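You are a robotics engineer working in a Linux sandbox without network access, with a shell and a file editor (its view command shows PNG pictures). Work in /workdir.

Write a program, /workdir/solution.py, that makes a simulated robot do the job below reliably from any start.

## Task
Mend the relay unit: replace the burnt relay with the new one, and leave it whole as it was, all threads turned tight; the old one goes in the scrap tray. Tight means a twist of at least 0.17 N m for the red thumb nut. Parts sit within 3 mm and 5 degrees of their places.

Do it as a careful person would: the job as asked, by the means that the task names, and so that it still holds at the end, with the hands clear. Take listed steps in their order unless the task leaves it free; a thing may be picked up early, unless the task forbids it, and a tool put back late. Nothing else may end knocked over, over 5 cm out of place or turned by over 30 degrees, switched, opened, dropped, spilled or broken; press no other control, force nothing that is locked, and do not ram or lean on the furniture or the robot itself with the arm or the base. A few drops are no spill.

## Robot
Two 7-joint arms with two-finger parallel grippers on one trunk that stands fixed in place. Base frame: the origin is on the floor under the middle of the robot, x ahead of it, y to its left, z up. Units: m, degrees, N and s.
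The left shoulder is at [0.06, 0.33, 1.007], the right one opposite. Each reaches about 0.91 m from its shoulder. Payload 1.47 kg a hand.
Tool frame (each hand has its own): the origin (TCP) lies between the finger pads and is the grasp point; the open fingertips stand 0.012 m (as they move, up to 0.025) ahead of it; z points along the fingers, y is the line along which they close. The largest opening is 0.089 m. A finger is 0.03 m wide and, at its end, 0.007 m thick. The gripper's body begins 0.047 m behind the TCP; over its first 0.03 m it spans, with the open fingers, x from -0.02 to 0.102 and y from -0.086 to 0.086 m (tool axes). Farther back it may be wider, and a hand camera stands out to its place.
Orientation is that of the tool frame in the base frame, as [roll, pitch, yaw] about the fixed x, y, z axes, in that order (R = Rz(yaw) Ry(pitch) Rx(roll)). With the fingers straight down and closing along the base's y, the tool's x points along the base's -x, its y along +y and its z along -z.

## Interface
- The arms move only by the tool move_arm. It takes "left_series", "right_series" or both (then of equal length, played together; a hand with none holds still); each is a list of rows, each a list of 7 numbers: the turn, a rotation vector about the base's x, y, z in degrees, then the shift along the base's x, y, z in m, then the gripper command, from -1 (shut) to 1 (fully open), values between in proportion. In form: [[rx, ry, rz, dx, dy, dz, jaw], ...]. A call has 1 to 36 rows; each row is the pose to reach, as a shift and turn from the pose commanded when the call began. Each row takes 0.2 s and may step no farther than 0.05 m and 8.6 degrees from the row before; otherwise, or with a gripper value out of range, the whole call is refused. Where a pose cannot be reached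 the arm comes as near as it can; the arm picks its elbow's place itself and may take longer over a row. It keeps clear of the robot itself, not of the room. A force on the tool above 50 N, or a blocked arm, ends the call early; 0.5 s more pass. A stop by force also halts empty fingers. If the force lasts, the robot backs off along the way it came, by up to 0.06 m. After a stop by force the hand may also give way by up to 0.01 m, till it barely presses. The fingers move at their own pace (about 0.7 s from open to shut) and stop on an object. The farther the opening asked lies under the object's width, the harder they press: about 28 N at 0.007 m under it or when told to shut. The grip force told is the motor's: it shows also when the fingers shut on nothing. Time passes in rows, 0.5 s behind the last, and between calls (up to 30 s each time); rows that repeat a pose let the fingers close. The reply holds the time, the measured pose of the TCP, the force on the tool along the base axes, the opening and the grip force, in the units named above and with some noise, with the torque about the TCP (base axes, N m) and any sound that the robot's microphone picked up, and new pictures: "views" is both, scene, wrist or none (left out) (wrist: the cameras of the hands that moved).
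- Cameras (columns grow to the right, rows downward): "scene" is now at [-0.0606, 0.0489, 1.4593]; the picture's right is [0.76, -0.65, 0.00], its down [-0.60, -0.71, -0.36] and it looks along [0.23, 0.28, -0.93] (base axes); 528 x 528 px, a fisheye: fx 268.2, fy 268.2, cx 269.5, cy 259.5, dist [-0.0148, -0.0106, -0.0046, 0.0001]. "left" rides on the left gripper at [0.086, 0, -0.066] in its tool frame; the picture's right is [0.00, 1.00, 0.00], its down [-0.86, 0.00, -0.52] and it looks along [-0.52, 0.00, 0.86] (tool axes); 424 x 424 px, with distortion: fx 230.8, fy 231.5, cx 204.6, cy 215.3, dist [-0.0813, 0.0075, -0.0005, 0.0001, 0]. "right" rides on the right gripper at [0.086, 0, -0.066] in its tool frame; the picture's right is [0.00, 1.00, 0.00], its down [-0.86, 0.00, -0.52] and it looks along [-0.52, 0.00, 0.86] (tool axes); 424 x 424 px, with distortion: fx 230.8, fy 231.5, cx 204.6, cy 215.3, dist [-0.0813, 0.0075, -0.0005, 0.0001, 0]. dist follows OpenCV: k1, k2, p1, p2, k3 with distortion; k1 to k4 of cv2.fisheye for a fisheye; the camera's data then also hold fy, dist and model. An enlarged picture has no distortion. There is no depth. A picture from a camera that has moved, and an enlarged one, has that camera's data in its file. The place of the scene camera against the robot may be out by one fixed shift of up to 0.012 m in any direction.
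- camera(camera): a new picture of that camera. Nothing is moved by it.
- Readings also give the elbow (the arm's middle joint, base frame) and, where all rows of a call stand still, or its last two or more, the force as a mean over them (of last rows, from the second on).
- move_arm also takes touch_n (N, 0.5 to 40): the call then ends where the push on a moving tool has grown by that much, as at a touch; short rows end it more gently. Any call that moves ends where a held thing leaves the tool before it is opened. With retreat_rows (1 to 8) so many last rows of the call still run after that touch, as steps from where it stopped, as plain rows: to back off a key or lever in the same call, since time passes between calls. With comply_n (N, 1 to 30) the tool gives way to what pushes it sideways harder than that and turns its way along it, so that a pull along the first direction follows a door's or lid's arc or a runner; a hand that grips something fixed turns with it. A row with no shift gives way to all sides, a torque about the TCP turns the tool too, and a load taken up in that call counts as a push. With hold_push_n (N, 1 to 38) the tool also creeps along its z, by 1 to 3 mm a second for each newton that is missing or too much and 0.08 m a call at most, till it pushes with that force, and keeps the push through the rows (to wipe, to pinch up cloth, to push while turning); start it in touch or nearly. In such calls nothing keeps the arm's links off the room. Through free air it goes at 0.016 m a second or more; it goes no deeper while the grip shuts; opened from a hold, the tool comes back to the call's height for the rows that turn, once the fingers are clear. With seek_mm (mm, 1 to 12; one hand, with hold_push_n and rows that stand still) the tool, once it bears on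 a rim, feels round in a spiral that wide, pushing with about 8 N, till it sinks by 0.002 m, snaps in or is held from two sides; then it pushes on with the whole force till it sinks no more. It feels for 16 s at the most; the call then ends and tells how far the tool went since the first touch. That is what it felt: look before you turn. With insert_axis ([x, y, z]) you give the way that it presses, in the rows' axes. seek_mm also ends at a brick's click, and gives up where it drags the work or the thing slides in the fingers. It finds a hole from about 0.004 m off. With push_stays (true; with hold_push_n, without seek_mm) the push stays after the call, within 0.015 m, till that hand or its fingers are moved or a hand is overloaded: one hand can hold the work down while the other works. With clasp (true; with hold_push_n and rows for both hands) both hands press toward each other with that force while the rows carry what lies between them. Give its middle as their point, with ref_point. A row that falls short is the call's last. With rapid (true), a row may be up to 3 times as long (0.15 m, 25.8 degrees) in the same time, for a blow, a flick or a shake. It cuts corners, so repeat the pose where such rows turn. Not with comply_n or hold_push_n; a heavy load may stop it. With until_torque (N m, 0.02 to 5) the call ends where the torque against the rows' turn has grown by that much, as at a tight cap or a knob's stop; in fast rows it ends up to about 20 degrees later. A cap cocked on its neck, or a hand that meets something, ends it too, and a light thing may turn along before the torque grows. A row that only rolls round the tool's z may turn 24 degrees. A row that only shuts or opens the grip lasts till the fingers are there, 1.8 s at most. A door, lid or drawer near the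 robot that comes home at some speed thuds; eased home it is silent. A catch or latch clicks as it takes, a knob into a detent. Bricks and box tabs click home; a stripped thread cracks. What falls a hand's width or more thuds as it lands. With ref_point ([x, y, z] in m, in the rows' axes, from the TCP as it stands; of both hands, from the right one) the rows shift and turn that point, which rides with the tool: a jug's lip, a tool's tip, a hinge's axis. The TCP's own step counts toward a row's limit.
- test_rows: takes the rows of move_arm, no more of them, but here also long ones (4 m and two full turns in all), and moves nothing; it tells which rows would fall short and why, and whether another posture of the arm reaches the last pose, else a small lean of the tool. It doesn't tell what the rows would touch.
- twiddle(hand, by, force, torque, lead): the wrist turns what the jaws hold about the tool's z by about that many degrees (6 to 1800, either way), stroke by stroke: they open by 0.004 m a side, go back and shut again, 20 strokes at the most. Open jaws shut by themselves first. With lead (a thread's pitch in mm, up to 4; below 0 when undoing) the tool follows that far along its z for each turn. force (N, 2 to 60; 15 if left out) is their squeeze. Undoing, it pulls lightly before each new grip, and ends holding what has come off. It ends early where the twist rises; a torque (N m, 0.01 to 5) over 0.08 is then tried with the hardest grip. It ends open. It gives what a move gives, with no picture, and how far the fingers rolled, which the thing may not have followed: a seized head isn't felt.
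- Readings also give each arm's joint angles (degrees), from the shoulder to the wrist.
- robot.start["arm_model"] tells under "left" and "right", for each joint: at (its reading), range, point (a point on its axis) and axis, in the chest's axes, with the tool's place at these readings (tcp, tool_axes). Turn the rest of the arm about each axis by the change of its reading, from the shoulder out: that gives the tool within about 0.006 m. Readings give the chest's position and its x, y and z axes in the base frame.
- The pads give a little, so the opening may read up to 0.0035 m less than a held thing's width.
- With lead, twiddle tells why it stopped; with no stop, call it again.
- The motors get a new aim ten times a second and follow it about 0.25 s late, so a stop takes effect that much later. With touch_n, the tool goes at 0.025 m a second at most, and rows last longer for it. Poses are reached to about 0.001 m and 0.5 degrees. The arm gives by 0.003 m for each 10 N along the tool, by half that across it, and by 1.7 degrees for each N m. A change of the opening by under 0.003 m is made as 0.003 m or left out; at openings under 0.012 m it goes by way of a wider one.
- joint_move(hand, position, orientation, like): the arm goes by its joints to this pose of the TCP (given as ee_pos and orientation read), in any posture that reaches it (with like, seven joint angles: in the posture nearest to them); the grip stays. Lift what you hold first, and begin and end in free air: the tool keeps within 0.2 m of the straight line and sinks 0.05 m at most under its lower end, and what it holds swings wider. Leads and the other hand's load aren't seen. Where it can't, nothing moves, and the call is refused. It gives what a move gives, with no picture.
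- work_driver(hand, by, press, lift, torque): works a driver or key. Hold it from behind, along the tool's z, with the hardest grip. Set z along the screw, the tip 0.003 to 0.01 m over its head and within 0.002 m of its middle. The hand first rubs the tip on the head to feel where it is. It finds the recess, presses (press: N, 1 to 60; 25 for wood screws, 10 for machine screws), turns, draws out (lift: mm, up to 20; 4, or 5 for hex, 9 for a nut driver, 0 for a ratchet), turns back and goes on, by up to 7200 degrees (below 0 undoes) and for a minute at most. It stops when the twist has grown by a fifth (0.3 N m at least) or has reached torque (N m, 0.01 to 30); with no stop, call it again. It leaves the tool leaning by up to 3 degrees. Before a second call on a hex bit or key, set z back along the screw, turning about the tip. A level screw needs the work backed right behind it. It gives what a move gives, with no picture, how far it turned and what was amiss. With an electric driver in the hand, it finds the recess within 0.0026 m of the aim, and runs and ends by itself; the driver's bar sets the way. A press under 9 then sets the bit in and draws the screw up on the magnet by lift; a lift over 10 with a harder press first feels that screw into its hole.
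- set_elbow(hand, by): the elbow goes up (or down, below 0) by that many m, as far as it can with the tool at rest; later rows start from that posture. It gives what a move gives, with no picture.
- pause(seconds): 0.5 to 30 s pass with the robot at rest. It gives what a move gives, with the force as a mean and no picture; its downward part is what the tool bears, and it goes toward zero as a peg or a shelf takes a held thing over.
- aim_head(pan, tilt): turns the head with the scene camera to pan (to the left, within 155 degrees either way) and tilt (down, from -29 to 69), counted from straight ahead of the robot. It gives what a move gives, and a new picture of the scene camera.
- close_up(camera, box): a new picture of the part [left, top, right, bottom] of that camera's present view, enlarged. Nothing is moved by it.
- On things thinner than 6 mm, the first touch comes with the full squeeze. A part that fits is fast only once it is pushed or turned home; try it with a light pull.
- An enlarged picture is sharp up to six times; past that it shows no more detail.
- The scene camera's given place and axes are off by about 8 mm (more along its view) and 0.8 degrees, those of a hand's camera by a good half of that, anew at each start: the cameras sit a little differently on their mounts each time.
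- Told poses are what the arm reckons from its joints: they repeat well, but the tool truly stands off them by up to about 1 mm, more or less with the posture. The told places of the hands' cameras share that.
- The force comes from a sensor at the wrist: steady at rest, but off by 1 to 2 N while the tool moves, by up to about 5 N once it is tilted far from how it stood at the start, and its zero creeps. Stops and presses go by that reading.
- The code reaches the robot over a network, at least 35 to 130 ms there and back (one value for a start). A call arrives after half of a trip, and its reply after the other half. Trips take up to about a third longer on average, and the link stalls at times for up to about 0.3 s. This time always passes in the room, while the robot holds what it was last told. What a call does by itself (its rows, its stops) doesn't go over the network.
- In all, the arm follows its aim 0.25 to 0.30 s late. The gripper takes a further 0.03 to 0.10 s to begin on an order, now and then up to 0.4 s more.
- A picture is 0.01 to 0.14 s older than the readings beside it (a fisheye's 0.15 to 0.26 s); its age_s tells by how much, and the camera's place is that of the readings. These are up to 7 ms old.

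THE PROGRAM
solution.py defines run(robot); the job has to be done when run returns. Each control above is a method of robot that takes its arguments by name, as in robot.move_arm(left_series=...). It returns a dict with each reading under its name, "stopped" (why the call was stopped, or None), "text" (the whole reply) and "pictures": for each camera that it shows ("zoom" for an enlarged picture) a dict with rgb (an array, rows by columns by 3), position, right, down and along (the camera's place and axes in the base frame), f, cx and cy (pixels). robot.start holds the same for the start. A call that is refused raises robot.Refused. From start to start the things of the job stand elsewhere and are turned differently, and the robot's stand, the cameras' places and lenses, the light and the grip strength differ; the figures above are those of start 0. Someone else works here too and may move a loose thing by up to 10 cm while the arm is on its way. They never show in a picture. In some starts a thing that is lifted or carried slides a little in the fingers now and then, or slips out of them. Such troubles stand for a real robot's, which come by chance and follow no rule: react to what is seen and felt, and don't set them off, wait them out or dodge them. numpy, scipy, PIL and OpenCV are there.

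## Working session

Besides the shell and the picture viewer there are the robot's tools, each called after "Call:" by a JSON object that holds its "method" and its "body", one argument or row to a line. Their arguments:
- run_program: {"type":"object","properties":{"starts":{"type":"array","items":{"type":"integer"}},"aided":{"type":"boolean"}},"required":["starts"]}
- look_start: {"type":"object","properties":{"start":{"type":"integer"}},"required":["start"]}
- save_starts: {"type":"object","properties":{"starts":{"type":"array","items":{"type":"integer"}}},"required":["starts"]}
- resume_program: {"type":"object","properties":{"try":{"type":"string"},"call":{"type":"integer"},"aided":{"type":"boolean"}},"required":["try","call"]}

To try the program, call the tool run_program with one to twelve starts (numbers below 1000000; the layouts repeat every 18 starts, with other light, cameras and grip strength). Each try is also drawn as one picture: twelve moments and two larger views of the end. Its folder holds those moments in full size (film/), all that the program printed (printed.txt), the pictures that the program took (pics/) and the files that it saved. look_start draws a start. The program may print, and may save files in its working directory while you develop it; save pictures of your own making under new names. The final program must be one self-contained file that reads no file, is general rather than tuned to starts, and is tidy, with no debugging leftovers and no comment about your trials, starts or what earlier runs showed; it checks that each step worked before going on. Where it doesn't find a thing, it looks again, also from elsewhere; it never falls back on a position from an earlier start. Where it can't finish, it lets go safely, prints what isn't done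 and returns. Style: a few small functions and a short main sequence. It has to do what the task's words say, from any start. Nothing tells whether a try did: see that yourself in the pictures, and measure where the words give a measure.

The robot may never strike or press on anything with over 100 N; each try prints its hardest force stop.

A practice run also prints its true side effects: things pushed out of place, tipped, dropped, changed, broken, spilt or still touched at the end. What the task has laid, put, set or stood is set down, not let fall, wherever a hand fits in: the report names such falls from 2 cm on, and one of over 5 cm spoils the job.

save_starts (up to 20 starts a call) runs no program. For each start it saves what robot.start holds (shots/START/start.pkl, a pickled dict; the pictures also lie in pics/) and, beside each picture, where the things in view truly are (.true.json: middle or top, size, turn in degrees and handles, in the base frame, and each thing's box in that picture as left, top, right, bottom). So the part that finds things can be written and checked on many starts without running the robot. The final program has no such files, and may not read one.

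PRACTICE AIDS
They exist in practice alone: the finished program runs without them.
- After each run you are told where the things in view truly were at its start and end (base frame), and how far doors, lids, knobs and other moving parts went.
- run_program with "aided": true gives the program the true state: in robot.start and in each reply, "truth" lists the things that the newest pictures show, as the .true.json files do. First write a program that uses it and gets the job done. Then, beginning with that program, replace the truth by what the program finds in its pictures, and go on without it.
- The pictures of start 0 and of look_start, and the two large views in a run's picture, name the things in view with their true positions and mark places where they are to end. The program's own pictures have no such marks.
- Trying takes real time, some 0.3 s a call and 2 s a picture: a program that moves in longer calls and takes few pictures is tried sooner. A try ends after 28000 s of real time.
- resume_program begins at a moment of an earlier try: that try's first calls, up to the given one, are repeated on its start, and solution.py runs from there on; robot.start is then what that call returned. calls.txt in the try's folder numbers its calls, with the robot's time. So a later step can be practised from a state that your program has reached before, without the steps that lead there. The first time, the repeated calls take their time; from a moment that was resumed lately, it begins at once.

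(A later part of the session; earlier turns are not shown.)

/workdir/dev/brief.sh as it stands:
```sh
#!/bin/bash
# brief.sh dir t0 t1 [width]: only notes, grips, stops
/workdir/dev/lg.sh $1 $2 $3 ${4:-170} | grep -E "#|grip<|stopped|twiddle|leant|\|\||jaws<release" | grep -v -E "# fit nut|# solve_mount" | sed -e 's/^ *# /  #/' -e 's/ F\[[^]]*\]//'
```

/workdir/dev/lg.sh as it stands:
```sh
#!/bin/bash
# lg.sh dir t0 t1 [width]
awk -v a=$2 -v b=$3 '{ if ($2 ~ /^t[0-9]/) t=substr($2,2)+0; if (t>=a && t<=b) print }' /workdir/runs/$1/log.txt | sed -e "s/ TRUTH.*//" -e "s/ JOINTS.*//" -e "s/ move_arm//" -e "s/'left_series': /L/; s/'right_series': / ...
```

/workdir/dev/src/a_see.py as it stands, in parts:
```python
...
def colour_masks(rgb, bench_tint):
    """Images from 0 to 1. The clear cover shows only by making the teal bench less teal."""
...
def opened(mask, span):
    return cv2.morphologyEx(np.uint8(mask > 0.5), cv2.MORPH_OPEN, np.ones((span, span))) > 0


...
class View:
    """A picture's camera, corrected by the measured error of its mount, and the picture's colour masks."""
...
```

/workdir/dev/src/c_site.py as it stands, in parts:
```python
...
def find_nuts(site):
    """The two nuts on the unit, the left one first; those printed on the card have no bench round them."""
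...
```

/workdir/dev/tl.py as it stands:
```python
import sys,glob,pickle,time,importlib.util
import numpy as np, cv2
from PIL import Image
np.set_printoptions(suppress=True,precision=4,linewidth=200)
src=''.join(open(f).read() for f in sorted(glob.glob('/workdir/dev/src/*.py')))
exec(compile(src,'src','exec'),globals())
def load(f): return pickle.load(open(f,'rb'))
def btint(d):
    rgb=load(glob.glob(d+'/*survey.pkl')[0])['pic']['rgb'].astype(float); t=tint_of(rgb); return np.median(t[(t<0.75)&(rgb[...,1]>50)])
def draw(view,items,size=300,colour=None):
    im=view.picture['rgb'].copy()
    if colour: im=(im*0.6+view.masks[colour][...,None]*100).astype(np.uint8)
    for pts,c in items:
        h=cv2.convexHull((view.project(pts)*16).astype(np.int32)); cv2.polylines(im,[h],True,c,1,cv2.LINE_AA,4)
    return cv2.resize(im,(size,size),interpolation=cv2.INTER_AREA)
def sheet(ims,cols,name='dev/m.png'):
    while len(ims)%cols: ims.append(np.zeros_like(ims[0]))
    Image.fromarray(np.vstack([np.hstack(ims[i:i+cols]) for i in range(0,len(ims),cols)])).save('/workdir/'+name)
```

```bash
cd /workdir; for d in runs/011_*; do echo $d; grep -E "seat<plug|feel<plug|# bring new" $d/log.txt | sed -e 's/ JOINTS.*//' -e 's/; the commanded pose is now the measured one//' -e 's/: the force on the tool changed by as much as was asked/ touch/' -e "s/move_arm {'left_series': //" | cut -c1-260 | head -9; done
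```

```text
runs/011_start18
      # bring new relay -> 0.8053
206 t715.8 feel<seat<plug_in_new_relay 8, 'touch_n': 3} [0.5998, 0.1507, 0.8208] [90, 0, 0] gap 0.0281 F[-0.5, 0.2, -0.7]
207 t718.6 feel<seat<plug_in_new_relay 25, 'touch_n': 2.5} [0.6001, 0.1501, 0.8132] [90, 0, 0] gap 0.0281 F[1.4, -0.1, -1.0] || stopped in row 12 (left hand) touch; the commanded pose now lies on the row's line, as far along as the tool got
208 t724.1 feel<plug_in_new_relay 23, 'touch_n': 25} [0.6002, 0.15, 0.8054] [90, 0, 0] gap 0.0281 F[1.5, -0.2, -0.6] || heard: snap | stopped in row 23 (left hand) touch; the commanded pose now lies on the row's line, as far along as the tool got
209 t726.4 feel<plug_in_new_relay 17, 'touch_n': 8} [0.6002, 0.1501, 0.8055] [90, 0, 0] gap 0.0281 F[0.3, -0.1, 0.0] || stopped in row 9 (left hand) touch; the commanded pose now lies on the row's line, as far along as the tool got
210 t729.7 feel<plug_in_new_relay 16, 'touch_n': 20} [0.6003, 0.15, 0.8054] [90, 0, 0] gap 0.0281 F[0.5, -0.6, 0.2] || stopped in row 14 (left hand) touch; the commanded pose now lies on the row's line, as far along as the tool got
runs/011_start19
      # bring new relay -> 0.8054
205 t728.9 feel<seat<plug_in_new_relay 8, 'touch_n': 3} [0.6003, 0.1489, 0.8215] [90, 0, 0] gap 0.0281 F[-0.1, -0.1, -0.3]
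206 t731.4 feel<seat<plug_in_new_relay 25, 'touch_n': 2.5} [0.6002, 0.1497, 0.8149] [90, 0, 0] gap 0.0281 F[0.0, -0.1, -0.5] || stopped in row 9 (left hand) touch; the commanded pose now lies on the row's line, as far along as the tool got
207 t736.9 feel<plug_in_new_relay 25, 'touch_n': 25} [0.6008, 0.1495, 0.8054] [90, 0, 0] gap 0.0281 F[-0.3, -0.2, 0.6] || heard: snap | stopped in row 24 (left hand) touch; the commanded pose now lies on the row's line, as far along as the tool got
208 t739.2 feel<plug_in_new_relay 17, 'touch_n': 8} [0.6008, 0.1495, 0.8054] [90, 0, 0] gap 0.0281 F[-0.8, 0.0, -0.3] || stopped in row 8 (left hand) touch; the commanded pose now lies on the row's line, as far along as the tool got
209 t742.3 feel<plug_in_new_relay 16, 'touch_n': 20} [0.6008, 0.1495, 0.8054] [90, 0, 0] gap 0.0281 F[-0.3, -0.2, 0.0] || stopped in row 12 (left hand) touch; the commanded pose now lies on the row's line, as far along as the tool got
runs/011_start20
      # bring new relay -> 0.8071
207 t712.4 feel<seat<plug_in_new_relay 8, 'touch_n': 3} [0.6019, 0.0991, 0.8225] [90, 0, 0] gap 0.0279 F[-0.2, 0.0, -0.5]
208 t714.9 feel<seat<plug_in_new_relay 25, 'touch_n': 2.5} [0.6012, 0.0991, 0.8159] [90, 0, 0] gap 0.0279 F[0.1, -0.6, 0.4] || stopped in row 10 (left hand) touch; the commanded pose now lies on the row's line, as far along as the tool got
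209 t720.2 feel<plug_in_new_relay 24, 'touch_n': 25} [0.6014, 0.0989, 0.8074] [90, 0, 0] gap 0.0279 F[-0.8, 0.2, 0.9] || heard: snap | stopped in row 23 (left hand) touch; the commanded pose now lies on the row's line, as far along as the tool got
210 t722.5 feel<plug_in_new_relay 17, 'touch_n': 8} [0.6014, 0.0989, 0.8074] [90, 0, 0] gap 0.0279 F[-0.9, 0.1, -0.4] || stopped in row 9 (left hand) touch; the commanded pose now lies on the row's line, as far along as the tool got
211 t725.5 feel<plug_in_new_relay 16, 'touch_n': 20} [0.6014, 0.0989, 0.8074] [90, 0, 0] gap 0.0279 F[-0.5, 0.0, 0.3] || stopped in row 12 (left hand) touch; the commanded pose now lies on the row's line, as far along as the tool got
runs/011_start22
      # bring new relay -> 0.8045
234 t765.2 feel<seat<plug_in_new_relay 8, 'touch_n': 3} [0.6506, 0.0999, 0.8207] [90, 0, 0] gap 0.028 F[-0.8, -0.4, -0.1]
235 t767.6 feel<seat<plug_in_new_relay 25, 'touch_n': 2.5} [0.6495, 0.0996, 0.814] [90, 0, 0] gap 0.028 F[-1.5, -0.3, -0.1] || stopped in row 9 (left hand) touch; the commanded pose now lies on the row's line, as far along as the tool got
236 t773.5 feel<plug_in_new_relay 25, 'touch_n': 25} [0.6497, 0.0997, 0.8045] [90, 0, 0] gap 0.028 F[-1.4, 0.1, 1.0] || heard: snap | stopped in row 25 (left hand) touch; the commanded pose now lies on the row's line, as far along as the tool got
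237 t775.8 feel<plug_in_new_relay 17, 'touch_n': 8} [0.6497, 0.0997, 0.8045] [90, 0, 0] gap 0.028 F[-2.7, 0.0, -1.3] || stopped in row 9 (left hand) touch; the commanded pose now lies on the row's line, as far along as the tool got
238 t779.2 feel<plug_in_new_relay 16, 'touch_n': 20} [0.6497, 0.0997, 0.8045] [90, 0, 0] gap 0.028 F[-2.2, 0.1, 0.2] || stopped in row 14 (left hand) touch; the commanded pose now lies on the row's line, as far along as the tool got
runs/011_start24
      # bring new relay -> 0.8046
213 t723.7 feel<seat<plug_in_new_relay 8, 'touch_n': 3} [0.6006, 0.0991, 0.8204] [90, 0, 0] gap 0.0281 F[-0.3, 0.3, -0.4]
214 t725.8 feel<seat<plug_in_new_relay 25, 'touch_n': 2.5} [0.6007, 0.0993, 0.8151] [90, 0, 0] gap 0.0281 F[-0.3, 0.1, 0.0] || stopped in row 7 (left hand) touch; the commanded pose now lies on the row's line, as far along as the tool got
215 t743.0 seat<plug_in_new_relay 5, 'hold_push_n': 8, 'seek_mm': 4} [0.5997, 0.0998, 0.8078] [89, -1, 0] gap 0.0281 F[1.9, 4.1, 6.7] || the left tool went since the first touch: [-0.0011, 0.0005, -0.0072]
216 t747.5 feel<plug_in_new_relay 19, 'touch_n': 25} [0.5998, 0.1, 0.8044] [89, 0, 0] gap 0.0281 F[-0.6, 0.6, 0.3] || heard: snap | stopped in row 19 (left hand) touch; the commanded pose now lies on the row's line, as far along as the tool got
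217 t749.9 feel<plug_in_new_relay 17, 'touch_n': 8} [0.5999, 0.1001, 0.8044] [89, 0, 0] gap 0.0281 F[-2.9, 0.4, -2.0] || stopped in row 9 (left hand) touch; the commanded pose now lies on the row's line, as far along as the tool got
218 t752.9 feel<plug_in_new_relay 15, 'touch_n': 20} [0.5999, 0.1001, 0.8044] [89, 0, 0] gap 0.0281 F[-1.9, 0.4, -0.7] || stopped in row 12 (left hand) touch; the commanded pose now lies on the row's line, as far along as the tool got
runs/011_start25
      # bring new relay -> 0.8047
234 t751.5 feel<seat<plug_in_new_relay 8, 'touch_n': 3} [0.7006, 0.0987, 0.8207] [90, 0, 0] gap 0.028 F[0.2, -0.6, -1.0]
235 t753.5 feel<seat<plug_in_new_relay 25, 'touch_n': 2.5} [0.7, 0.0985, 0.8169] [90, 0, 0] gap 0.028 F[0.4, -0.9, -0.3] || stopped in row 7 (left hand) touch; the commanded pose now lies on the row's line, as far along as the tool got
236 t762.9 seat<plug_in_new_relay 5, 'hold_push_n': 8, 'seek_mm': 4} [0.6987, 0.0984, 0.8122] [90, 0, -2] gap 0.028 F[0.1, -0.9, 0.4] || the left tool went since the first touch: [-0.0016, 0.0, -0.0027] | stopped in row 5 (left hand): it sank and bears again, 
237 t768.2 feel<plug_in_new_relay 23, 'touch_n': 25} [0.6988, 0.0982, 0.8082] [90, 0, -2] gap 0.028 F[0.2, -0.6, -0.3] || heard: snap | stopped in row 23 (left hand) touch; the commanded pose now lies on the row's line, as far along as the tool got
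238 t770.9 feel<plug_in_new_relay 17, 'touch_n': 8} [0.6987, 0.0982, 0.8082] [90, 0, -2] gap 0.028 F[-0.1, -0.5, -1.3] || stopped in row 11 (left hand) touch; the commanded pose now lies on the row's line, as far along as the tool got
239 t774.6 feel<plug_in_new_relay 19, 'touch_n': 20} [0.6988, 0.0982, 0.8082] [90, 0, -2] gap 0.028 F[1.2, -0.8, -0.3] || stopped in row 16 (left hand) touch; the commanded pose now lies on the row's line, as far along as the tool got
runs/011_start28
      # bring new relay -> 0.8050
206 t722.9 feel<seat<plug_in_new_relay 8, 'touch_n': 3} [0.5508, 0.099, 0.8207] [90, 0, 0] gap 0.028 F[-0.2, 0.1, 0.2]
207 t725.2 feel<seat<plug_in_new_relay 25, 'touch_n': 2.5} [0.5508, 0.0988, 0.8155] [90, 0, 0] gap 0.028 F[-0.4, 0.1, 0.4] || stopped in row 8 (left hand) touch; the commanded pose now lies on the row's line, as far along as the tool got
208 t728.6 feel<plug_in_new_relay 26, 'touch_n': 25} [0.5502, 0.0993, 0.8147] [90, 0, 0] gap 0.028 F[-1.5, 1.3, 0.7] || stopped in row 14 (left hand) touch; the commanded pose now lies on the row's line, as far along as the tool got
209 t732.6 feel<plug_in_new_relay 17, 'touch_n': 8} [0.5506, 0.0989, 0.8251] [90, 0, 0] gap 0.028 F[-0.1, 0.2, 0.0]
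runs/011_start30
      # bring new relay -> 0.8051
206 t705.8 feel<seat<plug_in_new_relay 8, 'touch_n': 3} [0.6508, 0.0994, 0.8214] [90, 0, 0] gap 0.028 F[-0.6, -0.4, -0.1]
207 t707.9 feel<seat<plug_in_new_relay 25, 'touch_n': 2.5} [0.6505, 0.099, 0.815] [90, 0, 0] gap 0.028 F[-0.6, -0.2, 0.4] || stopped in row 8 (left hand) touch; the commanded pose now lies on the row's line, as far along as the tool got
208 t711.7 feel<plug_in_new_relay 25, 'touch_n': 25} [0.65, 0.0988, 0.8143] [90, 0, 0] gap 0.028 F[-2.1, -0.6, 0.3] || stopped in row 16 (left hand) touch; the commanded pose now lies on the row's line, as far along as the tool got
209 t715.7 feel<plug_in_new_relay 17, 'touch_n': 8} [0.6508, 0.0993, 0.8242] [90, 0, 0] gap 0.028 F[-0.8, -0.5, 0.0]
runs/011_start31
      # bring new relay -> 0.8049
205 t702.4 feel<seat<plug_in_new_relay 8, 'touch_n': 3} [0.6004, 0.1006, 0.8211] [90, 0, 0] gap 0.0281 F[1.4, -0.5, 0.1]
206 t704.8 feel<seat<plug_in_new_relay 25, 'touch_n': 2.5} [0.5998, 0.1001, 0.8143] [90, 0, 0] gap 0.0281 F[1.0, -1.2, -0.2] || stopped in row 9 (left hand) touch; the commanded pose now lies on the row's line, as far along as the tool got
207 t710.3 feel<plug_in_new_relay 25, 'touch_n': 25} [0.6, 0.1001, 0.8051] [90, 0, 0] gap 0.0281 F[1.5, -0.7, 0.3] || heard: snap | stopped in row 25 (left hand) touch; the commanded pose now lies on the row's line, as far along as the tool got
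208 t712.6 feel<plug_in_new_relay 17, 'touch_n': 8} [0.5999, 0.1001, 0.8051] [90, 0, 0] gap 0.0281 F[0.8, -0.4, -0.8] || stopped in row 9 (left hand) touch; the commanded pose now lies on the row's line, as far along as the tool got
209 t715.6 feel<plug_in_new_relay 16, 'touch_n': 20} [0.6, 0.1001, 0.8051] [90, 0, 0] gap 0.0281 F[1.5, -0.5, 0.3] || stopped in row 12 (left hand) touch; the commanded pose now lies on the row's line, as far along as the tool got
runs/011_start32
      # bring new relay -> 0.8044
205 t701.8 feel<seat<plug_in_new_relay 8, 'touch_n': 3} [0.5989, 0.1503, 0.8199] [90, 0, 0] gap 0.0281 F[0.6, -0.8, -0.8]
206 t704.1 feel<seat<plug_in_new_relay 25, 'touch_n': 2.5} [0.6, 0.1503, 0.8147] [90, 0, 0] gap 0.0281 F[1.4, -0.7, -0.3] || stopped in row 9 (left hand) touch; the commanded pose now lies on the row's line, as far along as the tool got
207 t709.6 feel<plug_in_new_relay 26, 'touch_n': 25} [0.5999, 0.1501, 0.8064] [90, 0, 0] gap 0.0281 F[1.1, 0.2, 0.5] || heard: snap | stopped in row 25 (left hand) touch; the commanded pose now lies on the row's line, as far along as the tool got
208 t711.5 feel<plug_in_new_relay 17, 'touch_n': 8} [0.5998, 0.1502, 0.8065] [90, 0, 0] gap 0.0281 F[0.7, 0.1, 0.2] || stopped in row 7 (left hand) touch; the commanded pose now lies on the row's line, as far along as the tool got
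209 t714.7 feel<plug_in_new_relay 18, 'touch_n': 20} [0.5999, 0.1501, 0.8064] [90, 0, 0] gap 0.0281 F[1.4, 0.0, 0.1] || stopped in row 13 (left hand) touch; the commanded pose now lies on the row's line, as far along as the tool got
runs/011_start34
      # bring new relay -> 0.8052
263 t833.6 feel<seat<plug_in_new_relay 8, 'touch_n': 3} [0.5999, 0.2007, 0.8214] [90, 0, 0] gap 0.028 F[0.5, 0.2, 0.6]
264 t836.3 feel<seat<plug_in_new_relay 25, 'touch_n': 2.5} [0.5998, 0.2007, 0.8135] [90, 0, 0] gap 0.028 F[0.7, 0.2, 0.7] || stopped in row 11 (left hand) touch; the commanded pose now lies on the row's line, as far along as the tool got
265 t841.6 feel<plug_in_new_relay 24, 'touch_n': 25} [0.6002, 0.2006, 0.8054] [90, 0, 0] gap 0.028 F[-0.3, 0.4, 1.1] || heard: snap | stopped in row 23 (left hand) touch; the commanded pose now lies on the row's line, as far along as the tool got
266 t843.9 feel<plug_in_new_relay 17, 'touch_n': 8} [0.6002, 0.2007, 0.8054] [90, 0, 0] gap 0.028 F[-0.4, 0.4, 0.2] || stopped in row 8 (left hand) touch; the commanded pose now lies on the row's line, as far along as the tool got
267 t847.0 feel<plug_in_new_relay 16, 'touch_n': 20} [0.6002, 0.2007, 0.8054] [90, 0, 0] gap 0.028 F[0.0, 0.7, 1.3] || stopped in row 13 (left hand) touch; the commanded pose now lies on the row's line, as far along as the tool got
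runs/011_start35
      # bring new relay -> 0.8045
233 t746.9 feel<seat<plug_in_new_relay 8, 'touch_n': 3} [0.5511, 0.0988, 0.8203] [90, 0, 0] gap 0.028 F[-0.2, 0.2, -0.5]
234 t749.1 feel<seat<plug_in_new_relay 25, 'touch_n': 2.5} [0.5509, 0.0984, 0.815] [90, 0, 0] gap 0.028 F[-0.1, 0.3, 0.1] || stopped in row 8 (left hand) touch; the commanded pose now lies on the row's line, as far along as the tool got
235 t752.0 seat<plug_in_new_relay 5, 'hold_push_n': 8, 'seek_mm': 4} [0.5499, 0.0993, 0.8096] [90, 0, 0] gap 0.028 F[1.1, 0.0, -0.2] || the left tool went since the first touch: [-0.0011, 0.0007, -0.0053] | stopped in row 5 (left hand): it sank and bears again
236 t756.5 feel<plug_in_new_relay 21, 'touch_n': 25} [0.5501, 0.0991, 0.8041] [90, 0, 0] gap 0.028 F[-0.6, 0.4, 1.2] || heard: snap | stopped in row 20 (left hand) touch; the commanded pose now lies on the row's line, as far along as the tool got
237 t758.8 feel<plug_in_new_relay 17, 'touch_n': 8} [0.55, 0.0992, 0.8041] [90, 0, 0] gap 0.028 F[-0.7, 0.4, -0.3] || stopped in row 9 (left hand) touch; the commanded pose now lies on the row's line, as far along as the tool got
238 t761.7 feel<plug_in_new_relay 15, 'touch_n': 20} [0.55, 0.0992, 0.804] [90, 0, 0] gap 0.028 F[-0.4, 0.3, 0.6] || stopped in row 12 (left hand) touch; the commanded pose now lies on the row's line, as far along as the tool got
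```

```bash
cd /workdir; dev/brief.sh 011_start34 770 835 220; dev/brief.sh 011_start34 1365 1500 220;  dev/brief.sh 011_start35 1290 1500 220; ls runs/011_start34/*inspect*.jpg runs/011_start35/*inspect*.jpg | tr '\n' ' '
```

```text
230 t778.0 feel<put<scrap_old_relay {L25,touch_n: 2.5} [0.6211,0.4268,0.7861] [90,0,0] gap 0.028 || stopped in row 7 touch
231 t779.1 jaws<release<put<scrap_old_relay {L1} [0.621,0.4268,0.7861] [90,0,0] gap 0.04
  #best_pose tray -> (P([0.6211,0.4264,0.751],yaw 97,tip 0),0.5459)
  #best_pose burnt relay -> (P([0.6241,0.4336,0.758],yaw -180,tip 90),0.3495)
  #best_pose burnt relay -> (P([0.6209,0.4251,0.7713],yaw -4,tip 81),0.5432)
  #best_pose new relay -> (P([0.469,0.1416,0.7645],yaw 75,tip 0),0.8280)
  #plan_grasp new relay -> G(left,[0.0,0.0,17.5],[75.0,0.0,0.0],0.046)
  #fit new relay -> (P([0.4689,0.1416,0.7645],yaw 75,tip 0),0.8810)
259 t825.5 jaws<grip<take<pick {L1} [0.4687,0.1417,0.7822] [75,0,0] gap 0.028
  #bring new relay -> 0.8052
  #nut_rise  -> 0.0000
  #best_pose tray -> (P([0.6212,0.4265,0.751],yaw 97,tip 0),0.5338)
  #best_pose burnt relay -> (P([0.6239,0.4334,0.758],yaw -180,tip 90),0.3692)
  #best_pose burnt relay -> (P([0.6227,0.4256,0.7696],yaw 180,tip 88),0.4687)
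  #best_pose burnt relay -> (P([0.6029,0.2243,0.7525],yaw 180,tip 180),0.5456)
  #plan_grasp burnt relay -> G(left,[0.0,0.0,23.1],[90.0,0.0,0.0],0.046)
  #fit burnt relay -> (P([0.6005,0.2315,0.7525],yaw 180,tip 180),0.1348)
  #PRINT the burnt relay is no longer where it was; looking again
417 t1407.2 jaws<release<let_go {L1} [0.6032,0.2242,0.8426] [90,0,0] gap 0.046
  #best_pose tray -> (P([0.621,0.4265,0.751],yaw 97,tip 0),0.5412)
  #best_pose burnt relay -> (P([0.624,0.4336,0.758],yaw -180,tip 90),0.3463)
  #best_pose burnt relay -> (P([0.6207,0.4255,0.7706],yaw -5,tip 80),0.5255)
  #PRINT The relay unit is mended.
  #PRINT calls 433 cpu 19 elbow y 0.3751
374 t1290.6 jaws<release<put_nut_on {L1} [0.5497,0.0323,0.8372] [136,1,0] gap 0.0392
  #nut_rise  -> -0.0002
  #best_pose tray -> (P([0.5556,0.3249,0.7506],yaw 66,tip 0),0.4999)
  #best_pose burnt relay -> (P([0.5595,0.3318,0.7576],yaw -180,tip 90),0.3175)
  #best_pose burnt relay -> (P([0.5553,0.3208,0.7417],yaw 93,tip 99),0.4534)
  #PRINT The relay unit is mended.
  #PRINT calls 392 cpu 18 elbow y 0.3871
runs/011_start34/0031_inspect.jpg runs/011_start34/0033_inspect.jpg runs/011_start34/0051_inspect.jpg runs/011_start34/0053_inspect.jpg runs/011_start34/0071_inspect.jpg runs/011_start34/0073_inspect.jpg runs/011_start34/0089_inspect.jpg runs/011_start34/0091_inspect.jpg runs/011_start34/0109_inspect.jpg runs/011_start34/0111_inspect.jpg runs/011_start34/0132_inspect.jpg runs/011_start34/0134_inspect.jpg runs/011_start34/0220_inspect.jpg runs/011_start34/0222_inspect.jpg runs/011_start34/0239_inspect.jpg runs/011_start34/0241_inspect.jpg runs/011_start34/0243_inspect.jpg runs/011_start34/0245_inspect.jpg runs/011_start34/0252_inspect.jpg runs/011_start34/0254_inspect.jpg runs/011_start34/0284_inspect.jpg runs/011_start34/0286_inspect.jpg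 runs/011_start34/0316_inspect.jpg runs/011_start34/0318_inspect.jpg runs/011_start34/0361_inspect.jpg runs/011_start34/0363_inspect.jpg runs/011_start34/0399_inspect.jpg runs/011_start34/0401_inspect.jpg runs/011_start34/0403_inspect.jpg runs/011_start34/0405_inspect.jpg runs/011_start34/0412_inspect.jpg runs/011_start34/0414_inspect.jpg runs/011_start34/0425_inspect.jpg runs/011_start34/0427_inspect.jpg runs/011_start34/0429_inspect.jpg runs/011_start34/0431_inspect.jpg runs/011_start35/0031_inspect.jpg runs/011_start35/0033_inspect.jpg runs/011_start35/0051_inspect.jpg runs/011_start35/0053_inspect.jpg runs/011_start35/0074_inspect.jpg runs/011_start35/0076_inspect.jpg runs/011_start35/0162_inspect.jpg runs/011_start35/0164_inspect.jpg runs/011_start35/0181_inspect.jpg runs/011_start35/0183_inspect.jpg runs/011_start35/0185_inspect.jpg runs/011_start35/0187_inspect.jpg runs/011_start35/0194_inspect.jpg runs/011_start35/0196_inspect.jpg runs/011_start35/0209_inspect.jpg runs/011_start35/0211_inspect.jpg runs/011_start35/0213_inspect.jpg runs/011_start35/0215_inspect.jpg runs/011_start35/0222_inspect.jpg runs/011_start35/0224_inspect.jpg runs/011_start35/0255_inspect.jpg runs/011_start35/0257_inspect.jpg runs/011_start35/0287_inspect.jpg runs/011_start35/0289_inspect.jpg runs/011_start35/0346_inspect.jpg runs/011_start35/0348_inspect.jpg runs/011_start35/0384_inspect.jpg runs/011_start35/0386_inspect.jpg runs/011_start35/0388_inspect.jpg runs/011_start35/0390_inspect.jpg 
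```

```bash
cd /workdir; cat > dev/t_x.py <<'E'
from tl import *
import re
ims=[]
for d in sorted(glob.glob('runs/011_*')):
    L=[l for l in open(d+'/log.txt') if 'look<inspect<scrap_old_relay' in l]
    n=int(L[0].split()[0]); D=load(f'{d}/{n:04d}_inspect.pkl'); a=D['arms']['left']
    v=View(D['pic'],a['mount'],colour_masks(D['pic']['rgb'],a['tint']))
    im=cv2.resize(v.picture['rgb'],(260,260),interpolation=cv2.INTER_AREA)
    m=np.uint8(np.dstack([v.masks['sooty'],v.masks['yellow'],v.masks['teal']])*255)
    ims+=[im,cv2.resize(m,(260,260),interpolation=cv2.INTER_AREA)]
sheet(ims,6)
E
PYTHONPATH=dev python3 dev/t_x.py
```

```text
Traceback (most recent call last):
  File "/workdir/dev/t_x.py", line 1, in <module>
    from tl import *
  File "/workdir/dev/tl.py", line 2, in <module>
    import numpy as np, cv2
ModuleNotFoundError: No module named 'cv2'
```

View /workdir/dev/m.png

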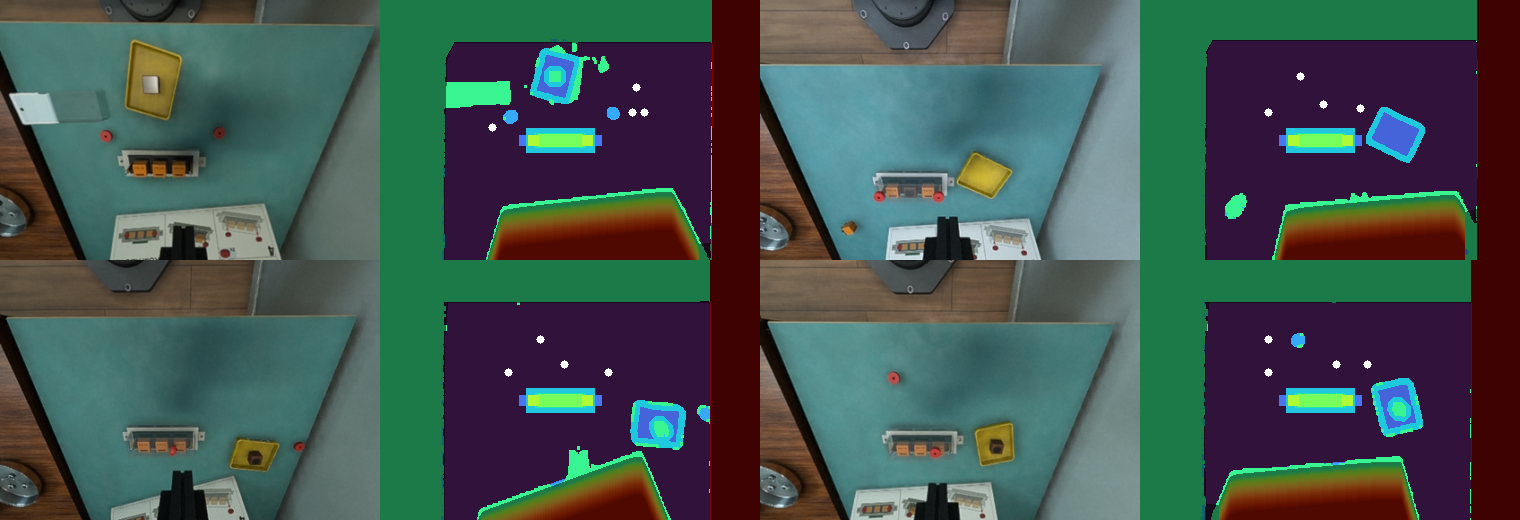

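```bash
cd /workdir; python3 dev/t_x.py
```

```text
(no output)
```

View /workdir/dev/m.png

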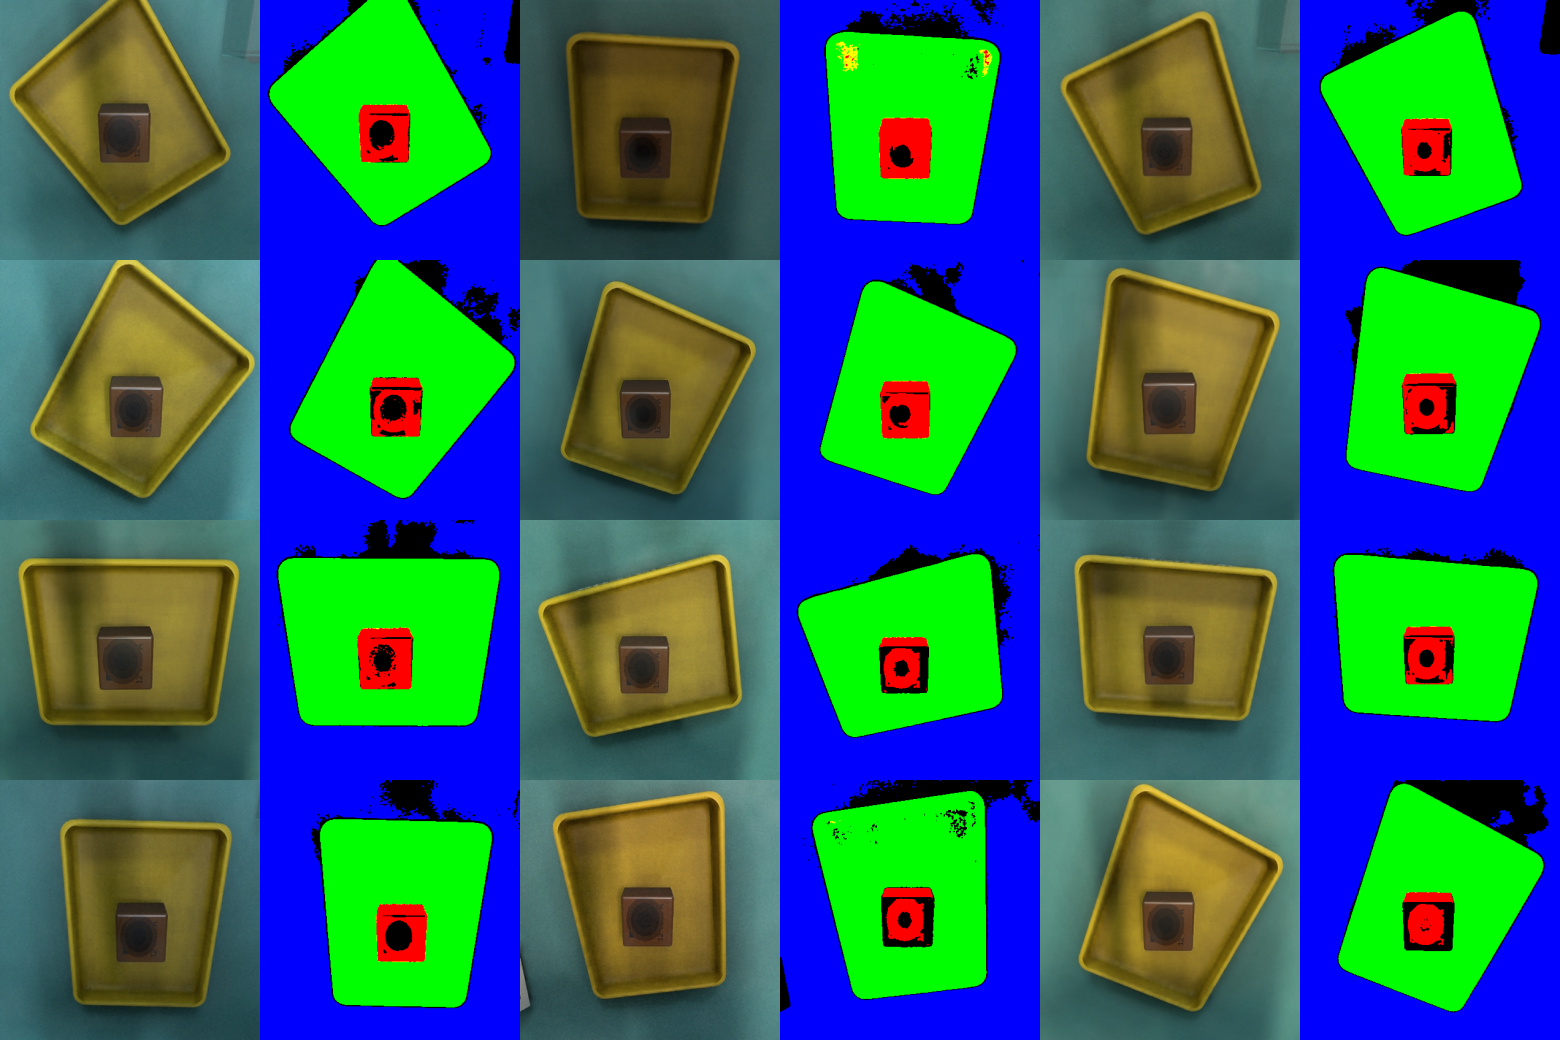

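```bash
cd /workdir; ls shots | tr '\n' ' '; cat > dev/t_x.py <<'E'
from tl import *
import re
def hsv(c): 
    h=cv2.cvtColor(np.float32(c).reshape(-1,1,3),cv2.COLOR_RGB2HSV).reshape(-1,3); h[:,0]=(h[:,0]+90)%360-90; return h
for d in sorted(glob.glob('runs/011_*')+glob.glob('runs/010_*')):
    L=[l for l in open(d+'/log.txt') if 'look<inspect<scrap_old_relay' in l]
    if not L: continue
    n=int(L[0].split()[0]); D=load(f'{d}/{n:04d}_inspect.pkl'); a=D['arms']['left']
    v=View(D['pic'],a['mount'],colour_masks(D['pic']['rgb'],a['tint']))
    rgb=cv2.GaussianBlur(D['pic']['rgb'].astype(np.float32),(0,0),0.9)
    S=load(glob.glob(d+'/*find_nuts.pkl')[0]); m=colour_masks(S['pic']['rgb'],0.68); b=np.median(S['pic']['rgb'][m['teal']>0],axis=0)
    Yf=ndimage.binary_fill_holes(ndimage.binary_closing(v.masks['yellow']>0,iterations=4))
    R=ndimage.binary_erosion(opened(Yf&(v.masks['yellow']<0.5),9),iterations=2)
    T=ndimage.binary_erosion(Yf&~ndimage.binary_dilation(R,iterations=8),iterations=5)
    ht=hsv(rgb[T]); hr=hsv(rgb[R]); w=(rgb[R][:,0]-rgb[R][:,2])
    g=np.array([65,105,100])/b
    hn=hsv(rgb[T]*g); hrn=hsv(rgb[R]*g)
    print(d[5:],b,'tray h',np.percentile(ht[:,0],[1,50]).round(0),'norm',np.percentile(hn[:,0],[1,50]).round(0),'| burnt h',np.percentile(hr[:,0],[25,50,90]).round(0),'s',np.percentile(hr[:,1],[25,50,95]).round(2),'v',np.percentile(hr[:,2],[10,95]).round(0),'w',np.percentile(w,[10,95]).round(0))
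E
python3 dev/t_x.py
```

```text
0 1 10 11 12 13 14 15 16 17 2 3 4 5 6 7 8 9 010_start11 [ 80. 132. 131.] tray h [43. 47.] norm [42. 46.] | burnt h [23. 25. 29.] s [0.2  0.36 0.59] v [ 43. 106.] w [ 7. 45.]
010_start15 [ 65. 112. 108.] tray h [45. 49.] norm [41. 45.] | burnt h [27. 29. 40.] s [0.24 0.4  0.63] v [29. 80.] w [ 6. 39.]
010_start3 [ 87. 150. 151.] tray h [46. 49.] norm [42. 45.] | burnt h [25. 26. 35.] s [0.13 0.31 0.55] v [ 48. 119.] w [ 3. 48.]
010_start5 [ 69. 115. 107.] tray h [45. 47.] norm [42. 45.] | burnt h [28. 30. 40.] s [0.38 0.52 0.69] v [14. 89.] w [ 5. 41.]
010_start8 [ 79. 137. 146.] tray h [45. 49.] norm [41. 45.] | burnt h [  3.  19. 233.] s [0.07 0.19 0.49] v [ 52. 116.] w [-3. 39.]
010_start9 [ 75. 128. 126.] tray h [45. 49.] norm [42. 45.] | burnt h [26. 28. 35.] s [0.21 0.36 0.59] v [ 45. 111.] w [ 8. 51.]
011_start18 [ 87. 152. 155.] tray h [46. 50.] norm [41. 45.] | burnt h [22. 26. 34.] s [0.15 0.33 0.56] v [39. 98.] w [ 3. 43.]
011_start19 [62. 98. 97.] tray h [40. 44.] norm [42. 46.] | burnt h [22. 24. 29.] s [0.38 0.48 0.63] v [18. 64.] w [ 5. 34.]
011_start20 [ 80. 134. 128.] tray h [43. 48.] norm [41. 45.] | burnt h [26. 28. 34.] s [0.29 0.43 0.63] v [34. 94.] w [ 8. 47.]
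011_start22 [ 82. 146. 150.] tray h [48. 52.] norm [41. 46.] | burnt h [25. 28. 37.] s [0.16 0.32 0.54] v [ 37. 109.] w [ 3. 47.]
011_start24 [ 84. 143. 143.] tray h [45. 49.] norm [42. 46.] | burnt h [26. 27. 37.] s [0.26 0.37 0.58] v [27. 86.] w [ 3. 43.]
011_start25 [ 89. 147. 142.] tray h [44. 47.] norm [43. 45.] | burnt h [25. 26. 31.] s [0.25 0.4  0.6 ] v [ 41. 105.] w [ 9. 50.]
011_start28 [ 77. 133. 125.] tray h [47. 50.] norm [42. 46.] | burnt h [30. 32. 47.] s [0.21 0.4  0.57] v [38. 95.] w [ 7. 43.]
011_start30 [ 88. 148. 141.] tray h [45. 49.] norm [43. 46.] | burnt h [28. 29. 38.] s [0.29 0.4  0.61] v [ 39. 105.] w [10. 54.]
011_start31 [ 70. 122. 121.] tray h [46. 49.] norm [41. 44.] | burnt h [26. 27. 31.] s [0.26 0.39 0.61] v [34. 96.] w [ 8. 49.]
011_start32 [ 64. 115. 121.] tray h [48. 51.] norm [41. 45.] | burnt h [22. 26. 37.] s [0.14 0.34 0.53] v [27. 76.] w [ 1. 33.]
011_start34 [ 95. 146. 144.] tray h [40. 43.] norm [43. 47.] | burnt h [20. 22. 26.] s [0.33 0.47 0.65] v [ 38. 100.] w [11. 55.]
011_start35 [ 99. 156. 143.] tray h [42. 46.] norm [43. 47.] | burnt h [26. 27. 32.] s [0.36 0.47 0.65] v [ 42. 109.] w [14. 61.]
```

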